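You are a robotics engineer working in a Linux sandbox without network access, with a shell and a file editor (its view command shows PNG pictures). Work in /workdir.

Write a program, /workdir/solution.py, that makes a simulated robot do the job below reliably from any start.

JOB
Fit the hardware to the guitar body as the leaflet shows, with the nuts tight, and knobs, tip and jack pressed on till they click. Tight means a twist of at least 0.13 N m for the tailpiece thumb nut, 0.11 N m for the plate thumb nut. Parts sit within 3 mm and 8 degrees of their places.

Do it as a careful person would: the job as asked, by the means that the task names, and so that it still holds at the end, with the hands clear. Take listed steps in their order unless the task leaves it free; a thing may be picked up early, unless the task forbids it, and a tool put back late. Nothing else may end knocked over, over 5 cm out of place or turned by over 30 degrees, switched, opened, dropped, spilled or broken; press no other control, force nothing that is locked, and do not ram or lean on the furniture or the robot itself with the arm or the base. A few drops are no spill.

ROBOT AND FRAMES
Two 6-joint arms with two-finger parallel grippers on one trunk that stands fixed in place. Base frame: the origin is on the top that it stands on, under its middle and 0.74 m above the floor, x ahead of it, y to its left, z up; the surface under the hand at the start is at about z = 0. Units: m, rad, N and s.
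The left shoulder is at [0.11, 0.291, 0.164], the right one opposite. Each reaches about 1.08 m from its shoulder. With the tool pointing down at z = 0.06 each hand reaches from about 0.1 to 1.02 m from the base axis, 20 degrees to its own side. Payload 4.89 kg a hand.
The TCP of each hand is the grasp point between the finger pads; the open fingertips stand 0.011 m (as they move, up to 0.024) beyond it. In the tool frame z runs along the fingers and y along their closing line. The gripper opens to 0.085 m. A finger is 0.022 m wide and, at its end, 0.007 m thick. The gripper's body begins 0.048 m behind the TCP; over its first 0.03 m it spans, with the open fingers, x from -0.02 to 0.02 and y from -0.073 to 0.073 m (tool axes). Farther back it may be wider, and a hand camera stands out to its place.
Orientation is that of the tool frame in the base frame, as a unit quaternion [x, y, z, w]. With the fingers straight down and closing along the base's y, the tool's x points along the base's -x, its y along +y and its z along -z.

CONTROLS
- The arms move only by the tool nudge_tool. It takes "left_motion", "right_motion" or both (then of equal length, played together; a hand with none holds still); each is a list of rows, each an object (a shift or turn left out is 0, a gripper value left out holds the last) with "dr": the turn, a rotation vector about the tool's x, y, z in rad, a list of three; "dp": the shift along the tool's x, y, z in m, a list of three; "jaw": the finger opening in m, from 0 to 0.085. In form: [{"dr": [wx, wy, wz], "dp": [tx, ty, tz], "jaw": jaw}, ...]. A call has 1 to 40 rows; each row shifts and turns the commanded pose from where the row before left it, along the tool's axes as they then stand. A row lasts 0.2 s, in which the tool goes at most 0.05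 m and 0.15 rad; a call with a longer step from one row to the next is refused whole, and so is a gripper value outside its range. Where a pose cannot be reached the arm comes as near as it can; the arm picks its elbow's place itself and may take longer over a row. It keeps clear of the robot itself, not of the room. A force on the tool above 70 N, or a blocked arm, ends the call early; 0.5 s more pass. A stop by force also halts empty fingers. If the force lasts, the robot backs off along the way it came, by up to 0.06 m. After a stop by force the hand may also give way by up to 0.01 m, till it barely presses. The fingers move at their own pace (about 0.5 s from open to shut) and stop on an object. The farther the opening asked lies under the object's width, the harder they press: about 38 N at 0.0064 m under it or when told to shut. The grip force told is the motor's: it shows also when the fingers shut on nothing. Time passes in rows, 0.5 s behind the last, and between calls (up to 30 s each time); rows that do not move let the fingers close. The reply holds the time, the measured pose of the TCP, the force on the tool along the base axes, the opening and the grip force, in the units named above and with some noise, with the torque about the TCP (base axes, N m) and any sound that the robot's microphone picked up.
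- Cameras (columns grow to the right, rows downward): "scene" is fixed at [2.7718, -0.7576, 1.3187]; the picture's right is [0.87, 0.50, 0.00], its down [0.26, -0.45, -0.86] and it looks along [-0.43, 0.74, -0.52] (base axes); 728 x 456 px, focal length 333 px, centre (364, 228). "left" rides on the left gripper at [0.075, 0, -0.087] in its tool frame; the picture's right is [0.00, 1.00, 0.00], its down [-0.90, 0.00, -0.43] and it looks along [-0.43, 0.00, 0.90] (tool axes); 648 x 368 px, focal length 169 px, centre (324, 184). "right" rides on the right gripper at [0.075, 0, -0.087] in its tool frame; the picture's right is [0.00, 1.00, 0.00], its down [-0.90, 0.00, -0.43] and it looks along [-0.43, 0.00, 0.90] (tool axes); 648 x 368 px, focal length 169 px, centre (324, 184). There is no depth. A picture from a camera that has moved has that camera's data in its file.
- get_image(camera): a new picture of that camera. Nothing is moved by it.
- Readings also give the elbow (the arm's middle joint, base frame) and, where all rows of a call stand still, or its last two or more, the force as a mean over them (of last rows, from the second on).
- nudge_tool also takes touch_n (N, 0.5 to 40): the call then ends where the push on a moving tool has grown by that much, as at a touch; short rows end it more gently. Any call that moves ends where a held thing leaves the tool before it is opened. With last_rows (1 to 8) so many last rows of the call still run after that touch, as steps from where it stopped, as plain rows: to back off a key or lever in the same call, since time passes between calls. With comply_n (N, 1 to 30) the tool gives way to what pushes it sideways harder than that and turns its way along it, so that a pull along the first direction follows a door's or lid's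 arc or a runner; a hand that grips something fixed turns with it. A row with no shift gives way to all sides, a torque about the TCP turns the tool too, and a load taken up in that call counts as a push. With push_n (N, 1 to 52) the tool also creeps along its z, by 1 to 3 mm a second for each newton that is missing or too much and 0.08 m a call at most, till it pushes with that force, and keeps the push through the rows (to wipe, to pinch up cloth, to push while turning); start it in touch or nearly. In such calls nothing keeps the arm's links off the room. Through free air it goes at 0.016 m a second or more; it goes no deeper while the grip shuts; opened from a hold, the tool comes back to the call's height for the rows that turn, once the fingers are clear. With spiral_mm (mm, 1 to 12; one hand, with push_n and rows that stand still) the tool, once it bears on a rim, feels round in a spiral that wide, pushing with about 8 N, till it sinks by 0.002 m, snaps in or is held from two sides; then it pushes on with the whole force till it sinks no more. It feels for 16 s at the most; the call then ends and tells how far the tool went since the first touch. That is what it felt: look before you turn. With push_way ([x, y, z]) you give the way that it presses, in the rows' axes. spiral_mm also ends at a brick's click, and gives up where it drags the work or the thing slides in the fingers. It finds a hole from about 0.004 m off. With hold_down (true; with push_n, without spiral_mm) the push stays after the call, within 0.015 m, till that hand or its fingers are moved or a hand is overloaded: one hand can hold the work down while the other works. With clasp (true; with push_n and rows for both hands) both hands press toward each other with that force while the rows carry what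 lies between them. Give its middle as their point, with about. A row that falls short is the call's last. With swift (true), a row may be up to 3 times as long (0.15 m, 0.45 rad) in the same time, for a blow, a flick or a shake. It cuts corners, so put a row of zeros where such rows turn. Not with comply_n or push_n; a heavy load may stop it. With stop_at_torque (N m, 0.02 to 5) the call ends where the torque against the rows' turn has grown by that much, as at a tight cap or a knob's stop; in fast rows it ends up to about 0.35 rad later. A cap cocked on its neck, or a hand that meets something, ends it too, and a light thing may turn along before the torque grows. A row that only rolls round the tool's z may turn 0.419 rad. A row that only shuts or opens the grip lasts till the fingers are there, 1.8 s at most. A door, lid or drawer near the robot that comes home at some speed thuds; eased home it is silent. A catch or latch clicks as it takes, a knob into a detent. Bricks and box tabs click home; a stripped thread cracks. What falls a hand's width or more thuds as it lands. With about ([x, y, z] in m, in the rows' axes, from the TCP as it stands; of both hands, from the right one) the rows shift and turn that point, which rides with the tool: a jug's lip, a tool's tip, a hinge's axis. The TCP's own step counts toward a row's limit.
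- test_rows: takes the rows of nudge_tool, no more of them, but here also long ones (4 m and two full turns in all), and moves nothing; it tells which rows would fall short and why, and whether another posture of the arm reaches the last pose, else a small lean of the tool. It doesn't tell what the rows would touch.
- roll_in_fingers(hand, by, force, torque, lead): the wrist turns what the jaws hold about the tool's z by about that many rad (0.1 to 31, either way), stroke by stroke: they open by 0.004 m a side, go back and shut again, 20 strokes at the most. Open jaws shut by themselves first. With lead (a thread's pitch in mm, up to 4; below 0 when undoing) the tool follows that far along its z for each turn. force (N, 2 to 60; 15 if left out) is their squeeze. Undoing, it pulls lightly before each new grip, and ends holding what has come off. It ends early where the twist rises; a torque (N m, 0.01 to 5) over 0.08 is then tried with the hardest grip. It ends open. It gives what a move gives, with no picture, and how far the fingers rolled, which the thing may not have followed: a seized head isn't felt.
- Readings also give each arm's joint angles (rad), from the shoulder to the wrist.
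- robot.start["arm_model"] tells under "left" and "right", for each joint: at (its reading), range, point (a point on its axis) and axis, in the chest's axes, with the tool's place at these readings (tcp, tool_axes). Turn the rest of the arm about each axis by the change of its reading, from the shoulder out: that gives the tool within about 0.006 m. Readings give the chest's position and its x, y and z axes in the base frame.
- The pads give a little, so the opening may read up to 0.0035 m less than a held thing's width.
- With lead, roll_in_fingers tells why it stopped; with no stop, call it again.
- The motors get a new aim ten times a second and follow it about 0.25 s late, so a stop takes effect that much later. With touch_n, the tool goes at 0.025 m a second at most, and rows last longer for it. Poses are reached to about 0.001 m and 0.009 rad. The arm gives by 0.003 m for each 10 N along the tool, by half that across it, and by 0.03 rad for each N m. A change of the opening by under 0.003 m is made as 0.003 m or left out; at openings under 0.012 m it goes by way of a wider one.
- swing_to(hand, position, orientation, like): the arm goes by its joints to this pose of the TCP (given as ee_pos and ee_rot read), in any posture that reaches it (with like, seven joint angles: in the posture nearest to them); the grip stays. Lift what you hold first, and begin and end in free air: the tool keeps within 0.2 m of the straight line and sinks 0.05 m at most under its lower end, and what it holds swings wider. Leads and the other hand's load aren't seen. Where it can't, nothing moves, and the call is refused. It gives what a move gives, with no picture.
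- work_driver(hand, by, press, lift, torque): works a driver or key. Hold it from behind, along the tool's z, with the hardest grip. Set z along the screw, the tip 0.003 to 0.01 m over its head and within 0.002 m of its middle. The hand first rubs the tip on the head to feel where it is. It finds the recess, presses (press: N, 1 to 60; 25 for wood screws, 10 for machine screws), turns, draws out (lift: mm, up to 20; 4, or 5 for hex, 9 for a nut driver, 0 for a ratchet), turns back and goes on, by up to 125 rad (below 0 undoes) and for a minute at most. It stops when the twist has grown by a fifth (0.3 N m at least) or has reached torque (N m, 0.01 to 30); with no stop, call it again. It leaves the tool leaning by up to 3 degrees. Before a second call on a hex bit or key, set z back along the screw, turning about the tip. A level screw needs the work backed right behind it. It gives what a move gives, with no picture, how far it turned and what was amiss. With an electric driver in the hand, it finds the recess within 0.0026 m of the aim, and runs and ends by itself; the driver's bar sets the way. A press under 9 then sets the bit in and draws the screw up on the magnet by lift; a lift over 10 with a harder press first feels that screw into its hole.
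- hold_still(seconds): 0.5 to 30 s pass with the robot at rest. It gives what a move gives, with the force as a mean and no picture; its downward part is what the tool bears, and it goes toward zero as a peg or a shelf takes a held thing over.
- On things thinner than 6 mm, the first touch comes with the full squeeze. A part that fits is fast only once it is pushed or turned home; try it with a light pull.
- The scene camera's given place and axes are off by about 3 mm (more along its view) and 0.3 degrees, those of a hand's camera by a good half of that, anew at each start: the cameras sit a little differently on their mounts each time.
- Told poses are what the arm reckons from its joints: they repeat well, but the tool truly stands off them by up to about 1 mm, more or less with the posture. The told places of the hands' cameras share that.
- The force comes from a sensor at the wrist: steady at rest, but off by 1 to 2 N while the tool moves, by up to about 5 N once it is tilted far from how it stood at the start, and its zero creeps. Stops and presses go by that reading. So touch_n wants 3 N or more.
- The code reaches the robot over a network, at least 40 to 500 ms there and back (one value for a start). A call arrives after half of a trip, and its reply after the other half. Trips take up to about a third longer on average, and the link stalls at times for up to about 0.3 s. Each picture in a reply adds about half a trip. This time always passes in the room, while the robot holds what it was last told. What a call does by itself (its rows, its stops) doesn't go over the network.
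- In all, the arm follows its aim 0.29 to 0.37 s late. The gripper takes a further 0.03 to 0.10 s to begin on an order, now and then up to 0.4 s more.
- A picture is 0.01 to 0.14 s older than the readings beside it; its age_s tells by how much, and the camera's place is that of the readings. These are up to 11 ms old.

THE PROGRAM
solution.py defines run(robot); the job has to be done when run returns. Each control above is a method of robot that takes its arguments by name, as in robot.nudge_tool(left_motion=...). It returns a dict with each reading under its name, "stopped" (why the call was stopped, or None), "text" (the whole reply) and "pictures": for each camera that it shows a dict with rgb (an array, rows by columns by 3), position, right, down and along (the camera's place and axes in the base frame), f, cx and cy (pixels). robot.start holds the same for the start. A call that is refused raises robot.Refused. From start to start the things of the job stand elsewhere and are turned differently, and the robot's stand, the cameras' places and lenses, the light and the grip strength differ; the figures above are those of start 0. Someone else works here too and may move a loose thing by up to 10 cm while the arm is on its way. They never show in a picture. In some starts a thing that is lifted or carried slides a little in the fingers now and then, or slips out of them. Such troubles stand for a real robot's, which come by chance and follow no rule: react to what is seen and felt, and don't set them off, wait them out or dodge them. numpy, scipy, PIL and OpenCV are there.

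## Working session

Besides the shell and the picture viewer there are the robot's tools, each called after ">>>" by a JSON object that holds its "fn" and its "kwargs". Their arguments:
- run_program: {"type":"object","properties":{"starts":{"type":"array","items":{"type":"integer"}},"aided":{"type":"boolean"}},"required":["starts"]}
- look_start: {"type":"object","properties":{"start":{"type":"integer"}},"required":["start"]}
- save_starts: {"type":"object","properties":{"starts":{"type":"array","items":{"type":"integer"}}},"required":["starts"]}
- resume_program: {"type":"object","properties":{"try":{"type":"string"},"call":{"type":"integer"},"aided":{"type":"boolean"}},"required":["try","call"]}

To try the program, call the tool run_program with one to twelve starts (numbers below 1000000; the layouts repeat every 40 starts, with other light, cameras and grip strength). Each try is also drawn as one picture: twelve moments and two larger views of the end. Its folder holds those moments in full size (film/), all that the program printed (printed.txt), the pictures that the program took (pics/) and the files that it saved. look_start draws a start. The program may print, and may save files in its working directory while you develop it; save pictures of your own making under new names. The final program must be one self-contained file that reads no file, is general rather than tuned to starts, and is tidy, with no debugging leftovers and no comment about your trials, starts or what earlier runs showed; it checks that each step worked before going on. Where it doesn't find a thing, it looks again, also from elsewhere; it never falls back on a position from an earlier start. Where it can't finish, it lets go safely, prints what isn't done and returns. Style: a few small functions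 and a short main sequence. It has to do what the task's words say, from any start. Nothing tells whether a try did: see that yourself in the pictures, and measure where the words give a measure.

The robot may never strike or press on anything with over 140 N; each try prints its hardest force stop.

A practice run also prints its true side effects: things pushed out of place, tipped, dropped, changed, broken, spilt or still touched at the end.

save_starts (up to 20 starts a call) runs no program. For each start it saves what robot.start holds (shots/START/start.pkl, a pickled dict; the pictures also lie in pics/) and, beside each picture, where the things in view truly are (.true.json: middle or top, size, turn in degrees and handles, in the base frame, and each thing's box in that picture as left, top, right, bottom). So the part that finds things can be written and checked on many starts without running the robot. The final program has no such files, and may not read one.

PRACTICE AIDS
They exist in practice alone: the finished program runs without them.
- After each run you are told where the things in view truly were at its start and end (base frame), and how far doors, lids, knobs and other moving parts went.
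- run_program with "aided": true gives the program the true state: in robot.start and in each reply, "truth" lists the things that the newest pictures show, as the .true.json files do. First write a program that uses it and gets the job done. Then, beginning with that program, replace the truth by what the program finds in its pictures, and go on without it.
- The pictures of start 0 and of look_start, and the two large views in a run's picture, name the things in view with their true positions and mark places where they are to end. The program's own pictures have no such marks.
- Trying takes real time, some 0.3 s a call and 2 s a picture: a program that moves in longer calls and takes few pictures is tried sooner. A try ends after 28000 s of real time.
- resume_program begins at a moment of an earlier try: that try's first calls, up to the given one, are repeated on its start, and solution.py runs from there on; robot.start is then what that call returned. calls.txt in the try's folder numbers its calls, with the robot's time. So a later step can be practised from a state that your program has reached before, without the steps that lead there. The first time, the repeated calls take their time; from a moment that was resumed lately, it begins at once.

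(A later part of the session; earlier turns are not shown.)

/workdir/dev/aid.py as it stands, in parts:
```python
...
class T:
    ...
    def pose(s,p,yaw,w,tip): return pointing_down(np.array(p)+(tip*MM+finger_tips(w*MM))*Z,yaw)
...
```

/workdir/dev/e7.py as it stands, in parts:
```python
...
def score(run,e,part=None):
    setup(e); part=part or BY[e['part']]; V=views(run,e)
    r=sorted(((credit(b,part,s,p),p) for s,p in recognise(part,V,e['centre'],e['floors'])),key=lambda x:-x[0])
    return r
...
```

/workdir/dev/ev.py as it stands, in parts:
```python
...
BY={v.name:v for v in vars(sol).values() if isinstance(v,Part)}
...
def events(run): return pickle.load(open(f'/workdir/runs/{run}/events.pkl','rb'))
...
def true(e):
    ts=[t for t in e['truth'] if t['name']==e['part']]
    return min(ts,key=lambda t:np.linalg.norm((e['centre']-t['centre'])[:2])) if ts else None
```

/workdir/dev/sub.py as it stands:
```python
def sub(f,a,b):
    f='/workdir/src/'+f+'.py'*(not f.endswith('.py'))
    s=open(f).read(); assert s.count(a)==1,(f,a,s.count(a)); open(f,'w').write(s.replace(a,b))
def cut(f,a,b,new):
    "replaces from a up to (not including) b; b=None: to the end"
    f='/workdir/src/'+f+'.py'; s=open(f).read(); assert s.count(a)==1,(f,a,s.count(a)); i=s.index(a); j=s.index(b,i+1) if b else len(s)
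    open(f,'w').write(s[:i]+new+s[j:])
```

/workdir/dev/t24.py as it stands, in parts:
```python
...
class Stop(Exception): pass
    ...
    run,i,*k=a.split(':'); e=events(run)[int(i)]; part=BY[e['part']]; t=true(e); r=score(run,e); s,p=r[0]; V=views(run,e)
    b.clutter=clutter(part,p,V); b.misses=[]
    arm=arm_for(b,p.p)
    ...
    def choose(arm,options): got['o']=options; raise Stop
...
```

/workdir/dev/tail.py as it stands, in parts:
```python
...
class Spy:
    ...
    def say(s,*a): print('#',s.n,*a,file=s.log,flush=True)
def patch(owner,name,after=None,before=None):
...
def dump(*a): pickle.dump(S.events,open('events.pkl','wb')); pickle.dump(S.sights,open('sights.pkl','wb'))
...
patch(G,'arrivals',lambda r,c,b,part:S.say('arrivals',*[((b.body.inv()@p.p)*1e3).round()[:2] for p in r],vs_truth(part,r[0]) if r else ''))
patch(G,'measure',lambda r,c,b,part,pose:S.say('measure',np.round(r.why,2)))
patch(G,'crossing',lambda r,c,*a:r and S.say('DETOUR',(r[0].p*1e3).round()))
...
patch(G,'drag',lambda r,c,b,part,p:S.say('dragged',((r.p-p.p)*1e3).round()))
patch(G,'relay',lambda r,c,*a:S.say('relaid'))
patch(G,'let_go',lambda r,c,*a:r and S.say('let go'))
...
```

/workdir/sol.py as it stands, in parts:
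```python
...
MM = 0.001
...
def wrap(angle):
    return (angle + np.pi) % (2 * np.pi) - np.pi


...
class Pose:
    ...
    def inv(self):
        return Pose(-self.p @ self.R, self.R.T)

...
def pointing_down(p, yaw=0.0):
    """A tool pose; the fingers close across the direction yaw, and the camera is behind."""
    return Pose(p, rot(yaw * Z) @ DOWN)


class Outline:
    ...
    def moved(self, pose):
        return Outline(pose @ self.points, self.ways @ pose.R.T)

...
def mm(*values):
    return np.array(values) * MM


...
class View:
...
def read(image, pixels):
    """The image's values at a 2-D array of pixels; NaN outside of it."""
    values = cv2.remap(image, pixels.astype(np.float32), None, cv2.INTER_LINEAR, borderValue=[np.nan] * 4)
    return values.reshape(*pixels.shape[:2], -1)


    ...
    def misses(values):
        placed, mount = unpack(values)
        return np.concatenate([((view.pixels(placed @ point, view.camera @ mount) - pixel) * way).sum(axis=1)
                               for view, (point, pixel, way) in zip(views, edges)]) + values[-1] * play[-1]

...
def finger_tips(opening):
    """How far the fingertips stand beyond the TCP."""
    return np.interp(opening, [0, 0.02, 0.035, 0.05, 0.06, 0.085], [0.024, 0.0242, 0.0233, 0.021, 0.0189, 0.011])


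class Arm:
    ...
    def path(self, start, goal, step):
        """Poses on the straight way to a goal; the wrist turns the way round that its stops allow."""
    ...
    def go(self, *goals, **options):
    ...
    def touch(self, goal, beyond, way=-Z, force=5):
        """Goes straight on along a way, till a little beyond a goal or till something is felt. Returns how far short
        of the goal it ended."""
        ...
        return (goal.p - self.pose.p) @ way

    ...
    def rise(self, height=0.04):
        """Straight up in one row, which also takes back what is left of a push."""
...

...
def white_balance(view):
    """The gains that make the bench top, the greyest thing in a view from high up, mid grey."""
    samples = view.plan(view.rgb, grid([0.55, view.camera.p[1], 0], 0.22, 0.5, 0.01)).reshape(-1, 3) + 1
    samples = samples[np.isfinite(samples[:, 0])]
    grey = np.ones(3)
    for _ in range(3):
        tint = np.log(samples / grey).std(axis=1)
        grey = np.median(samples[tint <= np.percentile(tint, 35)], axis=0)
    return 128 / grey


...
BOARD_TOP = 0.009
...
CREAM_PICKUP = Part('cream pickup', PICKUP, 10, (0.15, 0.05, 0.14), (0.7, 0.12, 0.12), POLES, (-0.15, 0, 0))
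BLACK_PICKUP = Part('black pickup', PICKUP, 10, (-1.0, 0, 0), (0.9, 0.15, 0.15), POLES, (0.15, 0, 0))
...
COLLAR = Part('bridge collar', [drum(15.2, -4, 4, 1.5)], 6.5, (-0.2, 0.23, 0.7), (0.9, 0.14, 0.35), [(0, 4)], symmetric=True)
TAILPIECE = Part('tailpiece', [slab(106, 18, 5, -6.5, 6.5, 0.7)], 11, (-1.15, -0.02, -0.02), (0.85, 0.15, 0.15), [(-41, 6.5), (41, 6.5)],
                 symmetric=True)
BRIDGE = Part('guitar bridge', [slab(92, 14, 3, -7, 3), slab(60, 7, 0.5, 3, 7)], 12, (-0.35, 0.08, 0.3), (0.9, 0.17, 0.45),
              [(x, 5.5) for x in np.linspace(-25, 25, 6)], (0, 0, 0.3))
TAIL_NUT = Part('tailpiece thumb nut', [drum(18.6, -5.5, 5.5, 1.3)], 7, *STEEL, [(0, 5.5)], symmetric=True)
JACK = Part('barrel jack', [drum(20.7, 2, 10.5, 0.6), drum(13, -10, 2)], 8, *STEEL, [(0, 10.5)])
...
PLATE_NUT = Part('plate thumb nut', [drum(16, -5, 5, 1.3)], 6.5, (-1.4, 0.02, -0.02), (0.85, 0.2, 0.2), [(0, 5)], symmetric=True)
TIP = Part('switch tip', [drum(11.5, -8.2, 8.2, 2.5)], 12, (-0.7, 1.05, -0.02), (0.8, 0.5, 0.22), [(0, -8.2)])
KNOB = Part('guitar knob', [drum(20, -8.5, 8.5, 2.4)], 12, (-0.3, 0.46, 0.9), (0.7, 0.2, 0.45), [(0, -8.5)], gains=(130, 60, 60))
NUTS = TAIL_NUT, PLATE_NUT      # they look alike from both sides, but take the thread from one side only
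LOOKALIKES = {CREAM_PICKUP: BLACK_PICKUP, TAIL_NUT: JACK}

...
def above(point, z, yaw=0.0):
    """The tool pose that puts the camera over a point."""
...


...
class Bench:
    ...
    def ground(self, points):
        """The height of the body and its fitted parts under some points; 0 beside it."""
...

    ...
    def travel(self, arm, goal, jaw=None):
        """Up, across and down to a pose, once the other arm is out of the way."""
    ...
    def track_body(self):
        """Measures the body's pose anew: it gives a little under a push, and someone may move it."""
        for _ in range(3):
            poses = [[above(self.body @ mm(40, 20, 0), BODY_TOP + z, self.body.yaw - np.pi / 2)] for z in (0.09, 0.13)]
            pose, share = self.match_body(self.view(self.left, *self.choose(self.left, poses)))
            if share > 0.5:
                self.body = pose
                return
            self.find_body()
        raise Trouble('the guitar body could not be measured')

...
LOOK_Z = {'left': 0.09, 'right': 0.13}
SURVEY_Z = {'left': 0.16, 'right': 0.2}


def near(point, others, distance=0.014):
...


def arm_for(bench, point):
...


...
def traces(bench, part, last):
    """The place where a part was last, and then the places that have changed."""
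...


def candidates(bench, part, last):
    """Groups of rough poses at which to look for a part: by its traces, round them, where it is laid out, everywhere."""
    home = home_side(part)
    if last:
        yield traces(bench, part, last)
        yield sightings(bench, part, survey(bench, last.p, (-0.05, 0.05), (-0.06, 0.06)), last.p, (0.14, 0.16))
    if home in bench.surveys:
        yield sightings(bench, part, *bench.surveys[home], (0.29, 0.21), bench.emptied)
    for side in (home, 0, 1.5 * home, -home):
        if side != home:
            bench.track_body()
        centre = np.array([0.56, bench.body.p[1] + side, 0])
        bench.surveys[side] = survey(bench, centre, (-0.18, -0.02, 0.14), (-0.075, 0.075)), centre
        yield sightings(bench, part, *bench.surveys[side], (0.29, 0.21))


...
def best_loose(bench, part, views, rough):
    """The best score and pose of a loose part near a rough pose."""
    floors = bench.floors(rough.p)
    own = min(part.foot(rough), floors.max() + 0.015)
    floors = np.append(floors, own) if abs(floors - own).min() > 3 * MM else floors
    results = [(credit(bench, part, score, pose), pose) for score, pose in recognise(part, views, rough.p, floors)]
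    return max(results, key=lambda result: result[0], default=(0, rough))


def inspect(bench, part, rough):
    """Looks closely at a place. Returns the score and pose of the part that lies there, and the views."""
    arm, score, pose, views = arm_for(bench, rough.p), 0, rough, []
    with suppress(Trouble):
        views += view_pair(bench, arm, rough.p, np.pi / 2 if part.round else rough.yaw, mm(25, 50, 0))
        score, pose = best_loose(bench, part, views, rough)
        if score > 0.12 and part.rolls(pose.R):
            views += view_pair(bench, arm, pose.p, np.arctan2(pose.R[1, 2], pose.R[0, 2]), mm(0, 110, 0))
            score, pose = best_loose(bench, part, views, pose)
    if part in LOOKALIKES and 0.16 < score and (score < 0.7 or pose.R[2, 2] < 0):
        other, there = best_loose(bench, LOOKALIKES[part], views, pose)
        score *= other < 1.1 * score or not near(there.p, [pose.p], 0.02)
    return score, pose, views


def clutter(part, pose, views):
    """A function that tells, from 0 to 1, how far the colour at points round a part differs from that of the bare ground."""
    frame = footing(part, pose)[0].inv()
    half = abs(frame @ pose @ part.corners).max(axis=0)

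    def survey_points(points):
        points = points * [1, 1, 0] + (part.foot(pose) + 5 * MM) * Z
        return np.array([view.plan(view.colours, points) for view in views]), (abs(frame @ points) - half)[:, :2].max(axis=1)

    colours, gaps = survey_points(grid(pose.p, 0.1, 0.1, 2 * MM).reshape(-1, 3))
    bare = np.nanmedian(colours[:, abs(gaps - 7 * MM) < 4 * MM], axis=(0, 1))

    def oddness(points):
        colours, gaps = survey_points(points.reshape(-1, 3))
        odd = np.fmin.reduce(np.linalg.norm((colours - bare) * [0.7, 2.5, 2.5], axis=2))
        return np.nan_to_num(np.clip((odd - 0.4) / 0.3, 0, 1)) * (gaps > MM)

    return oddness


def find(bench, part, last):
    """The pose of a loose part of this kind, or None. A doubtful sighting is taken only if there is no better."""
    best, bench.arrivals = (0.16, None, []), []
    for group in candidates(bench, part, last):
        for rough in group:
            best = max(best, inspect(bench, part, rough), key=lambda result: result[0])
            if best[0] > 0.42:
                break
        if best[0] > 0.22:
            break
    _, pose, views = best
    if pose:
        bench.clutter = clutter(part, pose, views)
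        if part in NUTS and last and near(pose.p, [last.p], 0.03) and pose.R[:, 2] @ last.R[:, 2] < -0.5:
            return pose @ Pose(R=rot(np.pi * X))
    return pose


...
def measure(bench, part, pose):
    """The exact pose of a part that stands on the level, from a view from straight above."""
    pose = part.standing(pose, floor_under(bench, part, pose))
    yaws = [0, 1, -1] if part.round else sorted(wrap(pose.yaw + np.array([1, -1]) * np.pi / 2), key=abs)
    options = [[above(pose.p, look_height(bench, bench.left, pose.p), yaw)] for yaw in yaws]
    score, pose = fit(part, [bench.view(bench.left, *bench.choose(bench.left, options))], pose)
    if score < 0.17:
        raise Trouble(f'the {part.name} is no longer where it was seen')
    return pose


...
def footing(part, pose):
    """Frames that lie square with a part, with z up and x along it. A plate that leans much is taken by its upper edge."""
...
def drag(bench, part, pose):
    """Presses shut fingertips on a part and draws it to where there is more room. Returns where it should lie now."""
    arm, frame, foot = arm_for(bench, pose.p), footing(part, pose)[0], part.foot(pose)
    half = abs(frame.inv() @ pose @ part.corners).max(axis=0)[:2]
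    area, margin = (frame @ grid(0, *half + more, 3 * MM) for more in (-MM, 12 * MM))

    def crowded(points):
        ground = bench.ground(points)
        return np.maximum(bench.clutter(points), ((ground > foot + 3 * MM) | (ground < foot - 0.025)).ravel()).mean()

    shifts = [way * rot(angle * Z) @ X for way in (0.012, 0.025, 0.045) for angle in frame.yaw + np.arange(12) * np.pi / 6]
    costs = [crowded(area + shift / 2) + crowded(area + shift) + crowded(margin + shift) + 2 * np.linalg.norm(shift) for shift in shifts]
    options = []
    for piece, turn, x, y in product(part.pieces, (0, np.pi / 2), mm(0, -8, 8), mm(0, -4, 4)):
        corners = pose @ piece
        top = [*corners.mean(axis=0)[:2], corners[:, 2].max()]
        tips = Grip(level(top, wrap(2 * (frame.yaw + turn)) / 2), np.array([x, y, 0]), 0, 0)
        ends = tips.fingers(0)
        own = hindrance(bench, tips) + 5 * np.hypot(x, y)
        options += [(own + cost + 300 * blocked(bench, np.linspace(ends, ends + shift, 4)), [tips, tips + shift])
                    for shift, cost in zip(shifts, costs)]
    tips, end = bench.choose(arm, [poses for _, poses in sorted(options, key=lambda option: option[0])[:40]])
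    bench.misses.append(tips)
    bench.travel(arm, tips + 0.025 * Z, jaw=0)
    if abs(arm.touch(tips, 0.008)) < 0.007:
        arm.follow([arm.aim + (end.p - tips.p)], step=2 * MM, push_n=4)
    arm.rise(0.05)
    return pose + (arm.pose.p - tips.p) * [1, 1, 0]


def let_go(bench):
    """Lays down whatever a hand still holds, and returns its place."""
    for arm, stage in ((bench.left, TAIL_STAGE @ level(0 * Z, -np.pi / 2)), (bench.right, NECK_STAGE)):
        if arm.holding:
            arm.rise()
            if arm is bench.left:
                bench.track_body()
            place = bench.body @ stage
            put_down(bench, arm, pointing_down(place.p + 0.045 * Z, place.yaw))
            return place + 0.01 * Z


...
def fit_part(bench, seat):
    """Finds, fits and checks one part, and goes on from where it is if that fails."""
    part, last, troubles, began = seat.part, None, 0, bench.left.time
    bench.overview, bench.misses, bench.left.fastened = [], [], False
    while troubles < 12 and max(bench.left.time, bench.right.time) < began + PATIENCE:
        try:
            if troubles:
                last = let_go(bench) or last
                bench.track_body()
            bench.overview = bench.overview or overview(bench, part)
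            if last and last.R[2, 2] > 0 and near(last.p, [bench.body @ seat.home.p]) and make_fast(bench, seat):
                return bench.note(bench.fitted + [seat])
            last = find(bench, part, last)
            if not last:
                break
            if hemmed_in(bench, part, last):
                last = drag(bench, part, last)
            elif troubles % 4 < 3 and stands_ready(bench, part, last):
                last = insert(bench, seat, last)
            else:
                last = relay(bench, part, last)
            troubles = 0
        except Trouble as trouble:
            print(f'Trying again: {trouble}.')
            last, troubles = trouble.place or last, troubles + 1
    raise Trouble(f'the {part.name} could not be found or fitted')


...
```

```bash
cd /workdir/dev; export OMP_NUM_THREADS=1; cat ev.py | head -40; cat > t41.py <<'E'
# confusion between kinds on true events
from e7 import *
KINDS=[[COLLAR,TAIL_NUT,JACK,PLATE_NUT,KNOB,TIP],[TAILPIECE,BRIDGE]]
def job2(a):
    run,i=a; e=EV[run][i]; part=BY[e['part']]; t=true(e); out={}
    for q in [k for K in KINDS if part in K for k in K]:
        r=[(s,p) for s,p in score(run,e,q) if near(p.p,[t['centre']],0.02)]
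        out[q.name]=r[0][0] if r else 0
    return part.name,t['tilt'],out,f'{run}:{i}'
EV={}; J=[]
for run in sorted(os.path.basename(os.path.dirname(r)) for r in glob.glob('/workdir/runs/033*/events.pkl')):
    EV[run]=events(run); n={}
    for i,e in enumerate(EV[run]):
        t=true(e); part=BY[e['part']]
        if not t or np.linalg.norm((e['centre']-t['centre'])[:2])>0.02 or not any(part in K for K in KINDS) or len(e['views'])>2: continue
        k=(e['part'],min(t['tilt'],180-t['tilt'])>20); n[k]=n.get(k,0)+1
        if n[k]<=(2 if k[1] else 1): J.append((run,i))
print(len(J))
with mp.Pool(2) as P: rows=P.map(job2,J,2)
pickle.dump(rows,open('/tmp/t41.pkl','wb'))
for name in sorted({r[0] for r in rows}):
  for lying in (0,1):
    R=[r for r in rows if r[0]==name and (min(r[1],180-r[1])>20)==lying]
    if R: print(name,lying,len(R),'own',np.percentile([r[2][name] for r in R],[0,50]).round(2),*[f"{k.split()[0][:5]}{k.split()[-1][:3]} {max(r[2][k] for r in R):.2f}/x{max(r[2][k]/max(r[2][name],0.01) for r in R):.1f}" for k in R[0][2] if k!=name])
E
time python3 t41.py 2>&1 | cut -c1-220
```

```text
import sys; sys.path.insert(0,'/workdir')
import pickle,json,warnings,glob,os; warnings.simplefilter('ignore')
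import sol; from sol import *
np.set_printoptions(suppress=True,precision=4,linewidth=220)
BY={v.name:v for v in vars(sol).values() if isinstance(v,Part)}
import functools
@functools.cache
def picmap(run):
    calls=[int(l.split()[0]) for l in open(f'/workdir/runs/{run}/log.txt') if ' picture ' in l and not l.startswith('#') and len(l.split())==3]
    files=sorted((f[:-5] for f in glob.glob(f'/workdir/runs/{run}/pics/*.json') if not os.path.basename(f).startswith('000') and 'true' not in f),key=lambda f:int(os.path.basename(f).split('_')[0]))
    return dict(zip(calls,files))
def picfile(run,call): return picmap(run)[call]
def view(run,n,side='left',mp=np.zeros(3),mR=np.eye(3),bal=np.ones(3),zero=0):
    b=picfile(run,n-1); d=json.load(open(b+'.json')); d['rgb']=cv2.imread(b+'.png')[...,::-1]
    return View(d,Pose(mp,mR),bal,zero)
def events(run): return pickle.load(open(f'/workdir/runs/{run}/events.pkl','rb'))
def views(run,e): return [view(run,*i) for i in e['views']]
def tile(v,centre,k,txt='',size=(320,200),part=None,p=None,gain=1):
    c=v.pixels(np.array(centre)); w,h=size
    im=cv2.warpAffine(np.clip(v.rgb*gain,0,255).astype(np.uint8),np.float32([[k,0,-k*c[0]+w/2],[0,k,-k*c[1]+h/2]]),size,flags=cv2.INTER_CUBIC)
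    if p is not None:
        for q in (v.pixels(part.edges(p.R,p.inv()@v.camera.p).moved(p).points)-c)*k+[w/2,h/2]: cv2.circle(im,tuple(np.round(q).astype(int)),0,(0,255,255),1)
    cv2.putText(im,txt,(2,12),0,0.4,(255,255,0),1); return im
def sheet(tiles,n=4):
    tiles=tiles+[np.zeros_like(tiles[0])]*(-len(tiles)%n)
    cv2.imwrite('/workdir/pics/m.png',np.vstack([np.hstack(tiles[i:i+n]) for i in range(0,len(tiles),n)])[...,::-1])
def true(e):
    ts=[t for t in e['truth'] if t['name']==e['part']]
    return min(ts,key=lambda t:np.linalg.norm((e['centre']-t['centre'])[:2])) if ts else None
111
barrel jack 0 12 own [0.62 0.87] bridgcol 0.00/x0.0 tailpnut 0.61/x0.8 platenut 0.07/x0.1 guitakno 0.00/x0.0 switctip 0.00/x0.0
barrel jack 1 5 own [0.18 0.3 ] bridgcol 0.00/x0.0 tailpnut 0.57/x1.8 platenut 0.11/x0.4 guitakno 0.00/x0.0 switctip 0.00/x0.0
bridge collar 0 12 own [0.41 0.65] tailpnut 0.00/x0.0 barrejac 0.00/x0.0 platenut 0.00/x0.0 guitakno 0.08/x0.1 switctip 0.00/x0.0
bridge collar 1 1 own [0.22 0.22] tailpnut 0.02/x0.1 barrejac 0.00/x0.0 platenut 0.02/x0.1 guitakno 0.00/x0.0 switctip 0.00/x0.0
guitar bridge 0 12 own [0.21 0.56] tailptai 0.22/x0.4
guitar knob 0 11 own [0.44 0.63] bridgcol 0.09/x0.1 tailpnut 0.01/x0.0 barrejac 0.05/x0.1 platenut 0.00/x0.0 switctip 0.00/x0.0
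guitar knob 1 5 own [0.31 0.44] bridgcol 0.19/x0.4 tailpnut 0.12/x0.3 barrejac 0.06/x0.1 platenut 0.06/x0.1 switctip 0.00/x0.0
plate thumb nut 0 11 own [0.51 0.62] bridgcol 0.00/x0.0 tailpnut 0.27/x0.5 barrejac 0.10/x0.2 guitakno 0.00/x0.0 switctip 0.00/x0.0
switch tip 0 5 own [0.44 0.61] bridgcol 0.00/x0.0 tailpnut 0.00/x0.0 barrejac 0.00/x0.0 platenut 0.00/x0.0 guitakno 0.00/x0.0
switch tip 1 7 own [0.32 0.58] bridgcol 0.00/x0.0 tailpnut 0.15/x0.5 barrejac 0.00/x0.0 platenut 0.16/x0.5 guitakno 0.00/x0.0
tailpiece 0 12 own [0.72 0.99] guitabri 0.09/x0.1
tailpiece 1 1 own [0.56 0.56] guitabri 0.09/x0.2
tailpiece thumb nut 0 12 own [0.99 1.17] bridgcol 0.00/x0.0 barrejac 0.42/x0.4 platenut 0.22/x0.2 guitakno 0.00/x0.0 switctip 0.00/x0.0
tailpiece thumb nut 1 5 own [0.14 0.42] bridgcol 0.08/x0.5 barrejac 0.20/x1.0 platenut 0.10/x0.5 guitakno 0.00/x0.0 switctip 0.00/x0.0
real	3m1.496s
user	5m50.125s
sys	0m4.975s
```

```bash
cd /workdir/dev; python3 - <<'E'
from sub import *
# clutter only matters beside the body
sub('f_find','''    """A function that tells, from 0 to 1, how far the colour at points round a part differs from that of the bare ground."""
    frame = footing(part, pose)[0].inv()
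''','''    """A function that tells, from 0 to 1, how far the colour at points round a part differs from that of the bare ground.
    On the body it is not needed: what stands there is known."""
    frame = footing(part, pose)[0].inv()
''')
sub('f_find',"def clutter(part, pose, views):","def clutter(bench, part, pose, views):")
sub('f_find',"* (gaps > MM)\n","* (gaps > MM) * (bench.ground(pose.p) == 0)\n")
sub('f_find',"bench.clutter = clutter(part, pose, views)","bench.clutter = clutter(bench, part, pose, views)")
# rivals
sub('d_parts',"LOOKALIKES = {CREAM_PICKUP: BLACK_PICKUP, TAIL_NUT: JACK}","LOOKALIKES = {CREAM_PICKUP: [BLACK_PICKUP], TAIL_NUT: [JACK, PLATE_NUT]}")
sub('f_find',"""    if part in LOOKALIKES and 0.16 < score and (score < 0.7 or pose.R[2, 2] < 0):
        other, there = best_loose(bench, LOOKALIKES[part], views, pose)
        score *= other < 1.1 * score or not near(there.p, [pose.p], 0.02)
""","""    for lookalike in LOOKALIKES.get(part, []):
        if 0.16 < score and (score < 0.7 or pose.R[2, 2] < 0):
            other, there = best_loose(bench, lookalike, views, pose)
            score *= other < 1.15 * score or not near(there.p, [pose.p], 0.02)
""")
# an old survey ends the search only with a clear sighting
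sub('f_find','''    """Groups of rough poses at which to look for a part: by its traces, round them, where it is laid out, everywhere."""''',
'''    """Groups of rough poses at which to look for a part: by its traces, round them, where it is laid out, everywhere.
    With each goes the score that makes it needless to look further."""''')
sub('f_find',"yield traces(bench, part, last)\n","yield traces(bench, part, last), DOUBTFUL\n")
sub('f_find',"last.p, (0.14, 0.16))\n","last.p, (0.14, 0.16)), DOUBTFUL\n")
sub('f_find',"(0.29, 0.21), bench.emptied)\n","(0.29, 0.21), bench.emptied), SURE\n")
sub('f_find',"*bench.surveys[side], (0.29, 0.21))\n","*bench.surveys[side], (0.29, 0.21)), DOUBTFUL\n")
sub('f_find',"for group in candidates(bench, part, last):","for group, enough in candidates(bench, part, last):")
sub('f_find',"if best[0] > 0.42:","if best[0] > SURE:")
sub('f_find',"if best[0] > 0.22:","if best[0] > enough:")
sub('f_find',"best, bench.arrivals = (0.16, None, []), []","best, bench.arrivals = (FAINT, None, []), []")
sub('f_find',"if 0.16 < score and","if FAINT < score and")
sub('f_find',"if score < 0.17:","if score < FAINT:")
sub('f_find',"SURVEY_Z = {'left': 0.16, 'right': 0.2}\n","SURVEY_Z = {'left': 0.16, 'right': 0.2}\nFAINT, DOUBTFUL, SURE = 0.16, 0.22, 0.42     # scores of a sighting\n")
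# a small part may have landed on the loose plate
sub('f_find',"""    floors = np.append(floors, own) if abs(floors - own).min() > 3 * MM else floors
""","""    floors = np.append(floors, own) if abs(floors - own).min() > 3 * MM else floors
    if part.round and floors.max() == BOARD_TOP and rough in bench.arrivals:
        floors = np.append(floors, BOARD_TOP + 0.0137)      # it may have landed on the loose control plate
""")
# tracking: a part on a stage hides some of the rim
sub('e_bench',"""        for _ in range(3):
            poses = [[above(self.body @ mm(40, 20, 0)""","""        for enough in (0.5, 0.4, 0.3):
            poses = [[above(self.body @ mm(40, 20, 0)""")
sub('e_bench',"""            if share > 0.5:
                self.body = pose""","""            if share > enough:
                self.body = pose""")
# shove
sub('g_hold',"""    bench.misses.append(tips)
    bench.travel(arm, tips + 0.025 * Z, jaw=0)
""","""    bench.travel(arm, tips + 0.025 * Z, jaw=0)
""")
sub('g_hold',"""def let_go(bench):""",'''def shove_body(bench, point, out):
    """Slides the body by three centimetres, with shut fingers that push on its side at a point that faces out."""
    arm, tips = arm_for(bench, point), point + (finger_tips(0) - 8 * MM) * Z
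    yaws = sorted(wrap(np.arctan2(out[1], out[0]) + np.array([0, np.pi])), key=abs)
    begin, end = bench.choose(arm, [[pointing_down(tips + way * out, yaw) for way in (0.016, -0.019)] for yaw in yaws])
    bench.travel(arm, begin + 0.025 * Z, jaw=0)
    if arm.touch(begin, 0) < 4 * MM:
        arm.touch(end, 0, way=-out, force=35)
        arm.go(arm.aim + 3 * MM * out)
    arm.rise(0.05)
    bench.overview = []
    bench.track_body()


def make_room(bench, part, pose):
    """Parts a part from what hems it in. Returns where it should lie now."""
    rim = bench.outline.moved(bench.body)
    gaps = np.linalg.norm((rim.points - pose.p)[:, :2], axis=1)
    bench.misses.append(pose)
    if bench.ground(pose.p) > 0 or gaps.min() > 0.02 + part.size[1] / 2:
        return drag(bench, part, pose)
    shove_body(bench, rim.points[gaps.argmin()], np.cross(rim.ways[gaps.argmin()], Z))
    return pose


def let_go(bench):''')
sub('h_fit',"last = drag(bench, part, last)","last = make_room(bench, part, last)")
s=open('tail.py').read()
s=s.replace("patch(G,'relay',","patch(G,'shove_body',lambda r,c,*a:S.say('SHOVED'))\npatch(G,'relay',")
s=s.replace("S.say('measure',np.round(r.why,2))","S.say('measure',round(r.why[0]**2*r.why[1]*(0.5+r.why[2]/(1+r.why[2])),2))")
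open('tail.py','w').write(s)
s=open('t24.py').read().replace("clutter(part,p,V)","clutter(b,part,p,V)"); open('t24.py','w').write(s)
E
grep -n "misses" ../src/*.py | cut -c1-210
```

```text
../src/a_core.py:261:    def misses(values):
../src/a_core.py:275:        miss = misses(values)
../src/a_core.py:276:        slopes = np.column_stack([misses(values + 0.01 * e) - miss for e in np.eye(len(values))]) / 0.01
../src/a_core.py:280:            miss = misses(values)
../src/e_bench.py:42:        self.surveys, self.overview, self.arrivals, self.emptied, self.misses = {}, [], [], [], []
../src/f_find.py:136:              (1, misses_at(bench, part, pose) > 5))
../src/f_find.py:140:def misses_at(bench, part, pose):
../src/f_find.py:141:    return near(pose.p, [grip.p for grip in bench.misses], part.size[0] / 2 + 0.015)
../src/g_hold.py:47:    missed = near(grip.p, [miss.p for miss in bench.misses if abs(miss.R[:, 1] @ grip.R[:, 1]) > 0.9], 5 * MM)
../src/g_hold.py:104:    bench.misses.append(grip)
../src/g_hold.py:119:    bench.misses = [miss for miss in bench.misses if not near(miss.p, [pose.p], 0.05)]
../src/g_hold.py:153:    return misses_at(bench, part, pose) % 3 == 2 or hindrance(bench, best) >= 2 and misses_at(bench, part, pose) % 3 == 0
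../src/g_hold.py:203:    bench.misses.append(pose)
../src/h_fit.py:124:    bench.overview, bench.misses, bench.left.fastened = [], [], False
```

```bash
cd /workdir; ls; wc -l src/*.py
```

```text
__pycache__
build.py
dev
devlib.py
mlib.py
pics
runs
shots
sol.py
solution.py
src
src_028
src_029
src_030
src_031
src_032
src_033
start0
vlib.py
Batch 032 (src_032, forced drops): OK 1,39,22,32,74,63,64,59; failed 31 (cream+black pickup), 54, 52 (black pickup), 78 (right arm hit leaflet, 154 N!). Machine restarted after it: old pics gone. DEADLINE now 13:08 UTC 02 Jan
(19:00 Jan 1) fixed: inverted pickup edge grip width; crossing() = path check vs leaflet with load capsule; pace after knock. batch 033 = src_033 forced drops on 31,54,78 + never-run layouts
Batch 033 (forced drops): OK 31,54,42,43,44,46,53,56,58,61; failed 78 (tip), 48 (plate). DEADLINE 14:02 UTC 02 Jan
  283 src/a_core.py
  146 src/b_arm.py
  116 src/c_body.py
  226 src/d_parts.py
  189 src/e_bench.py
  222 src/f_find.py
  219 src/g_hold.py
  179 src/h_fit.py
 1580 total
```

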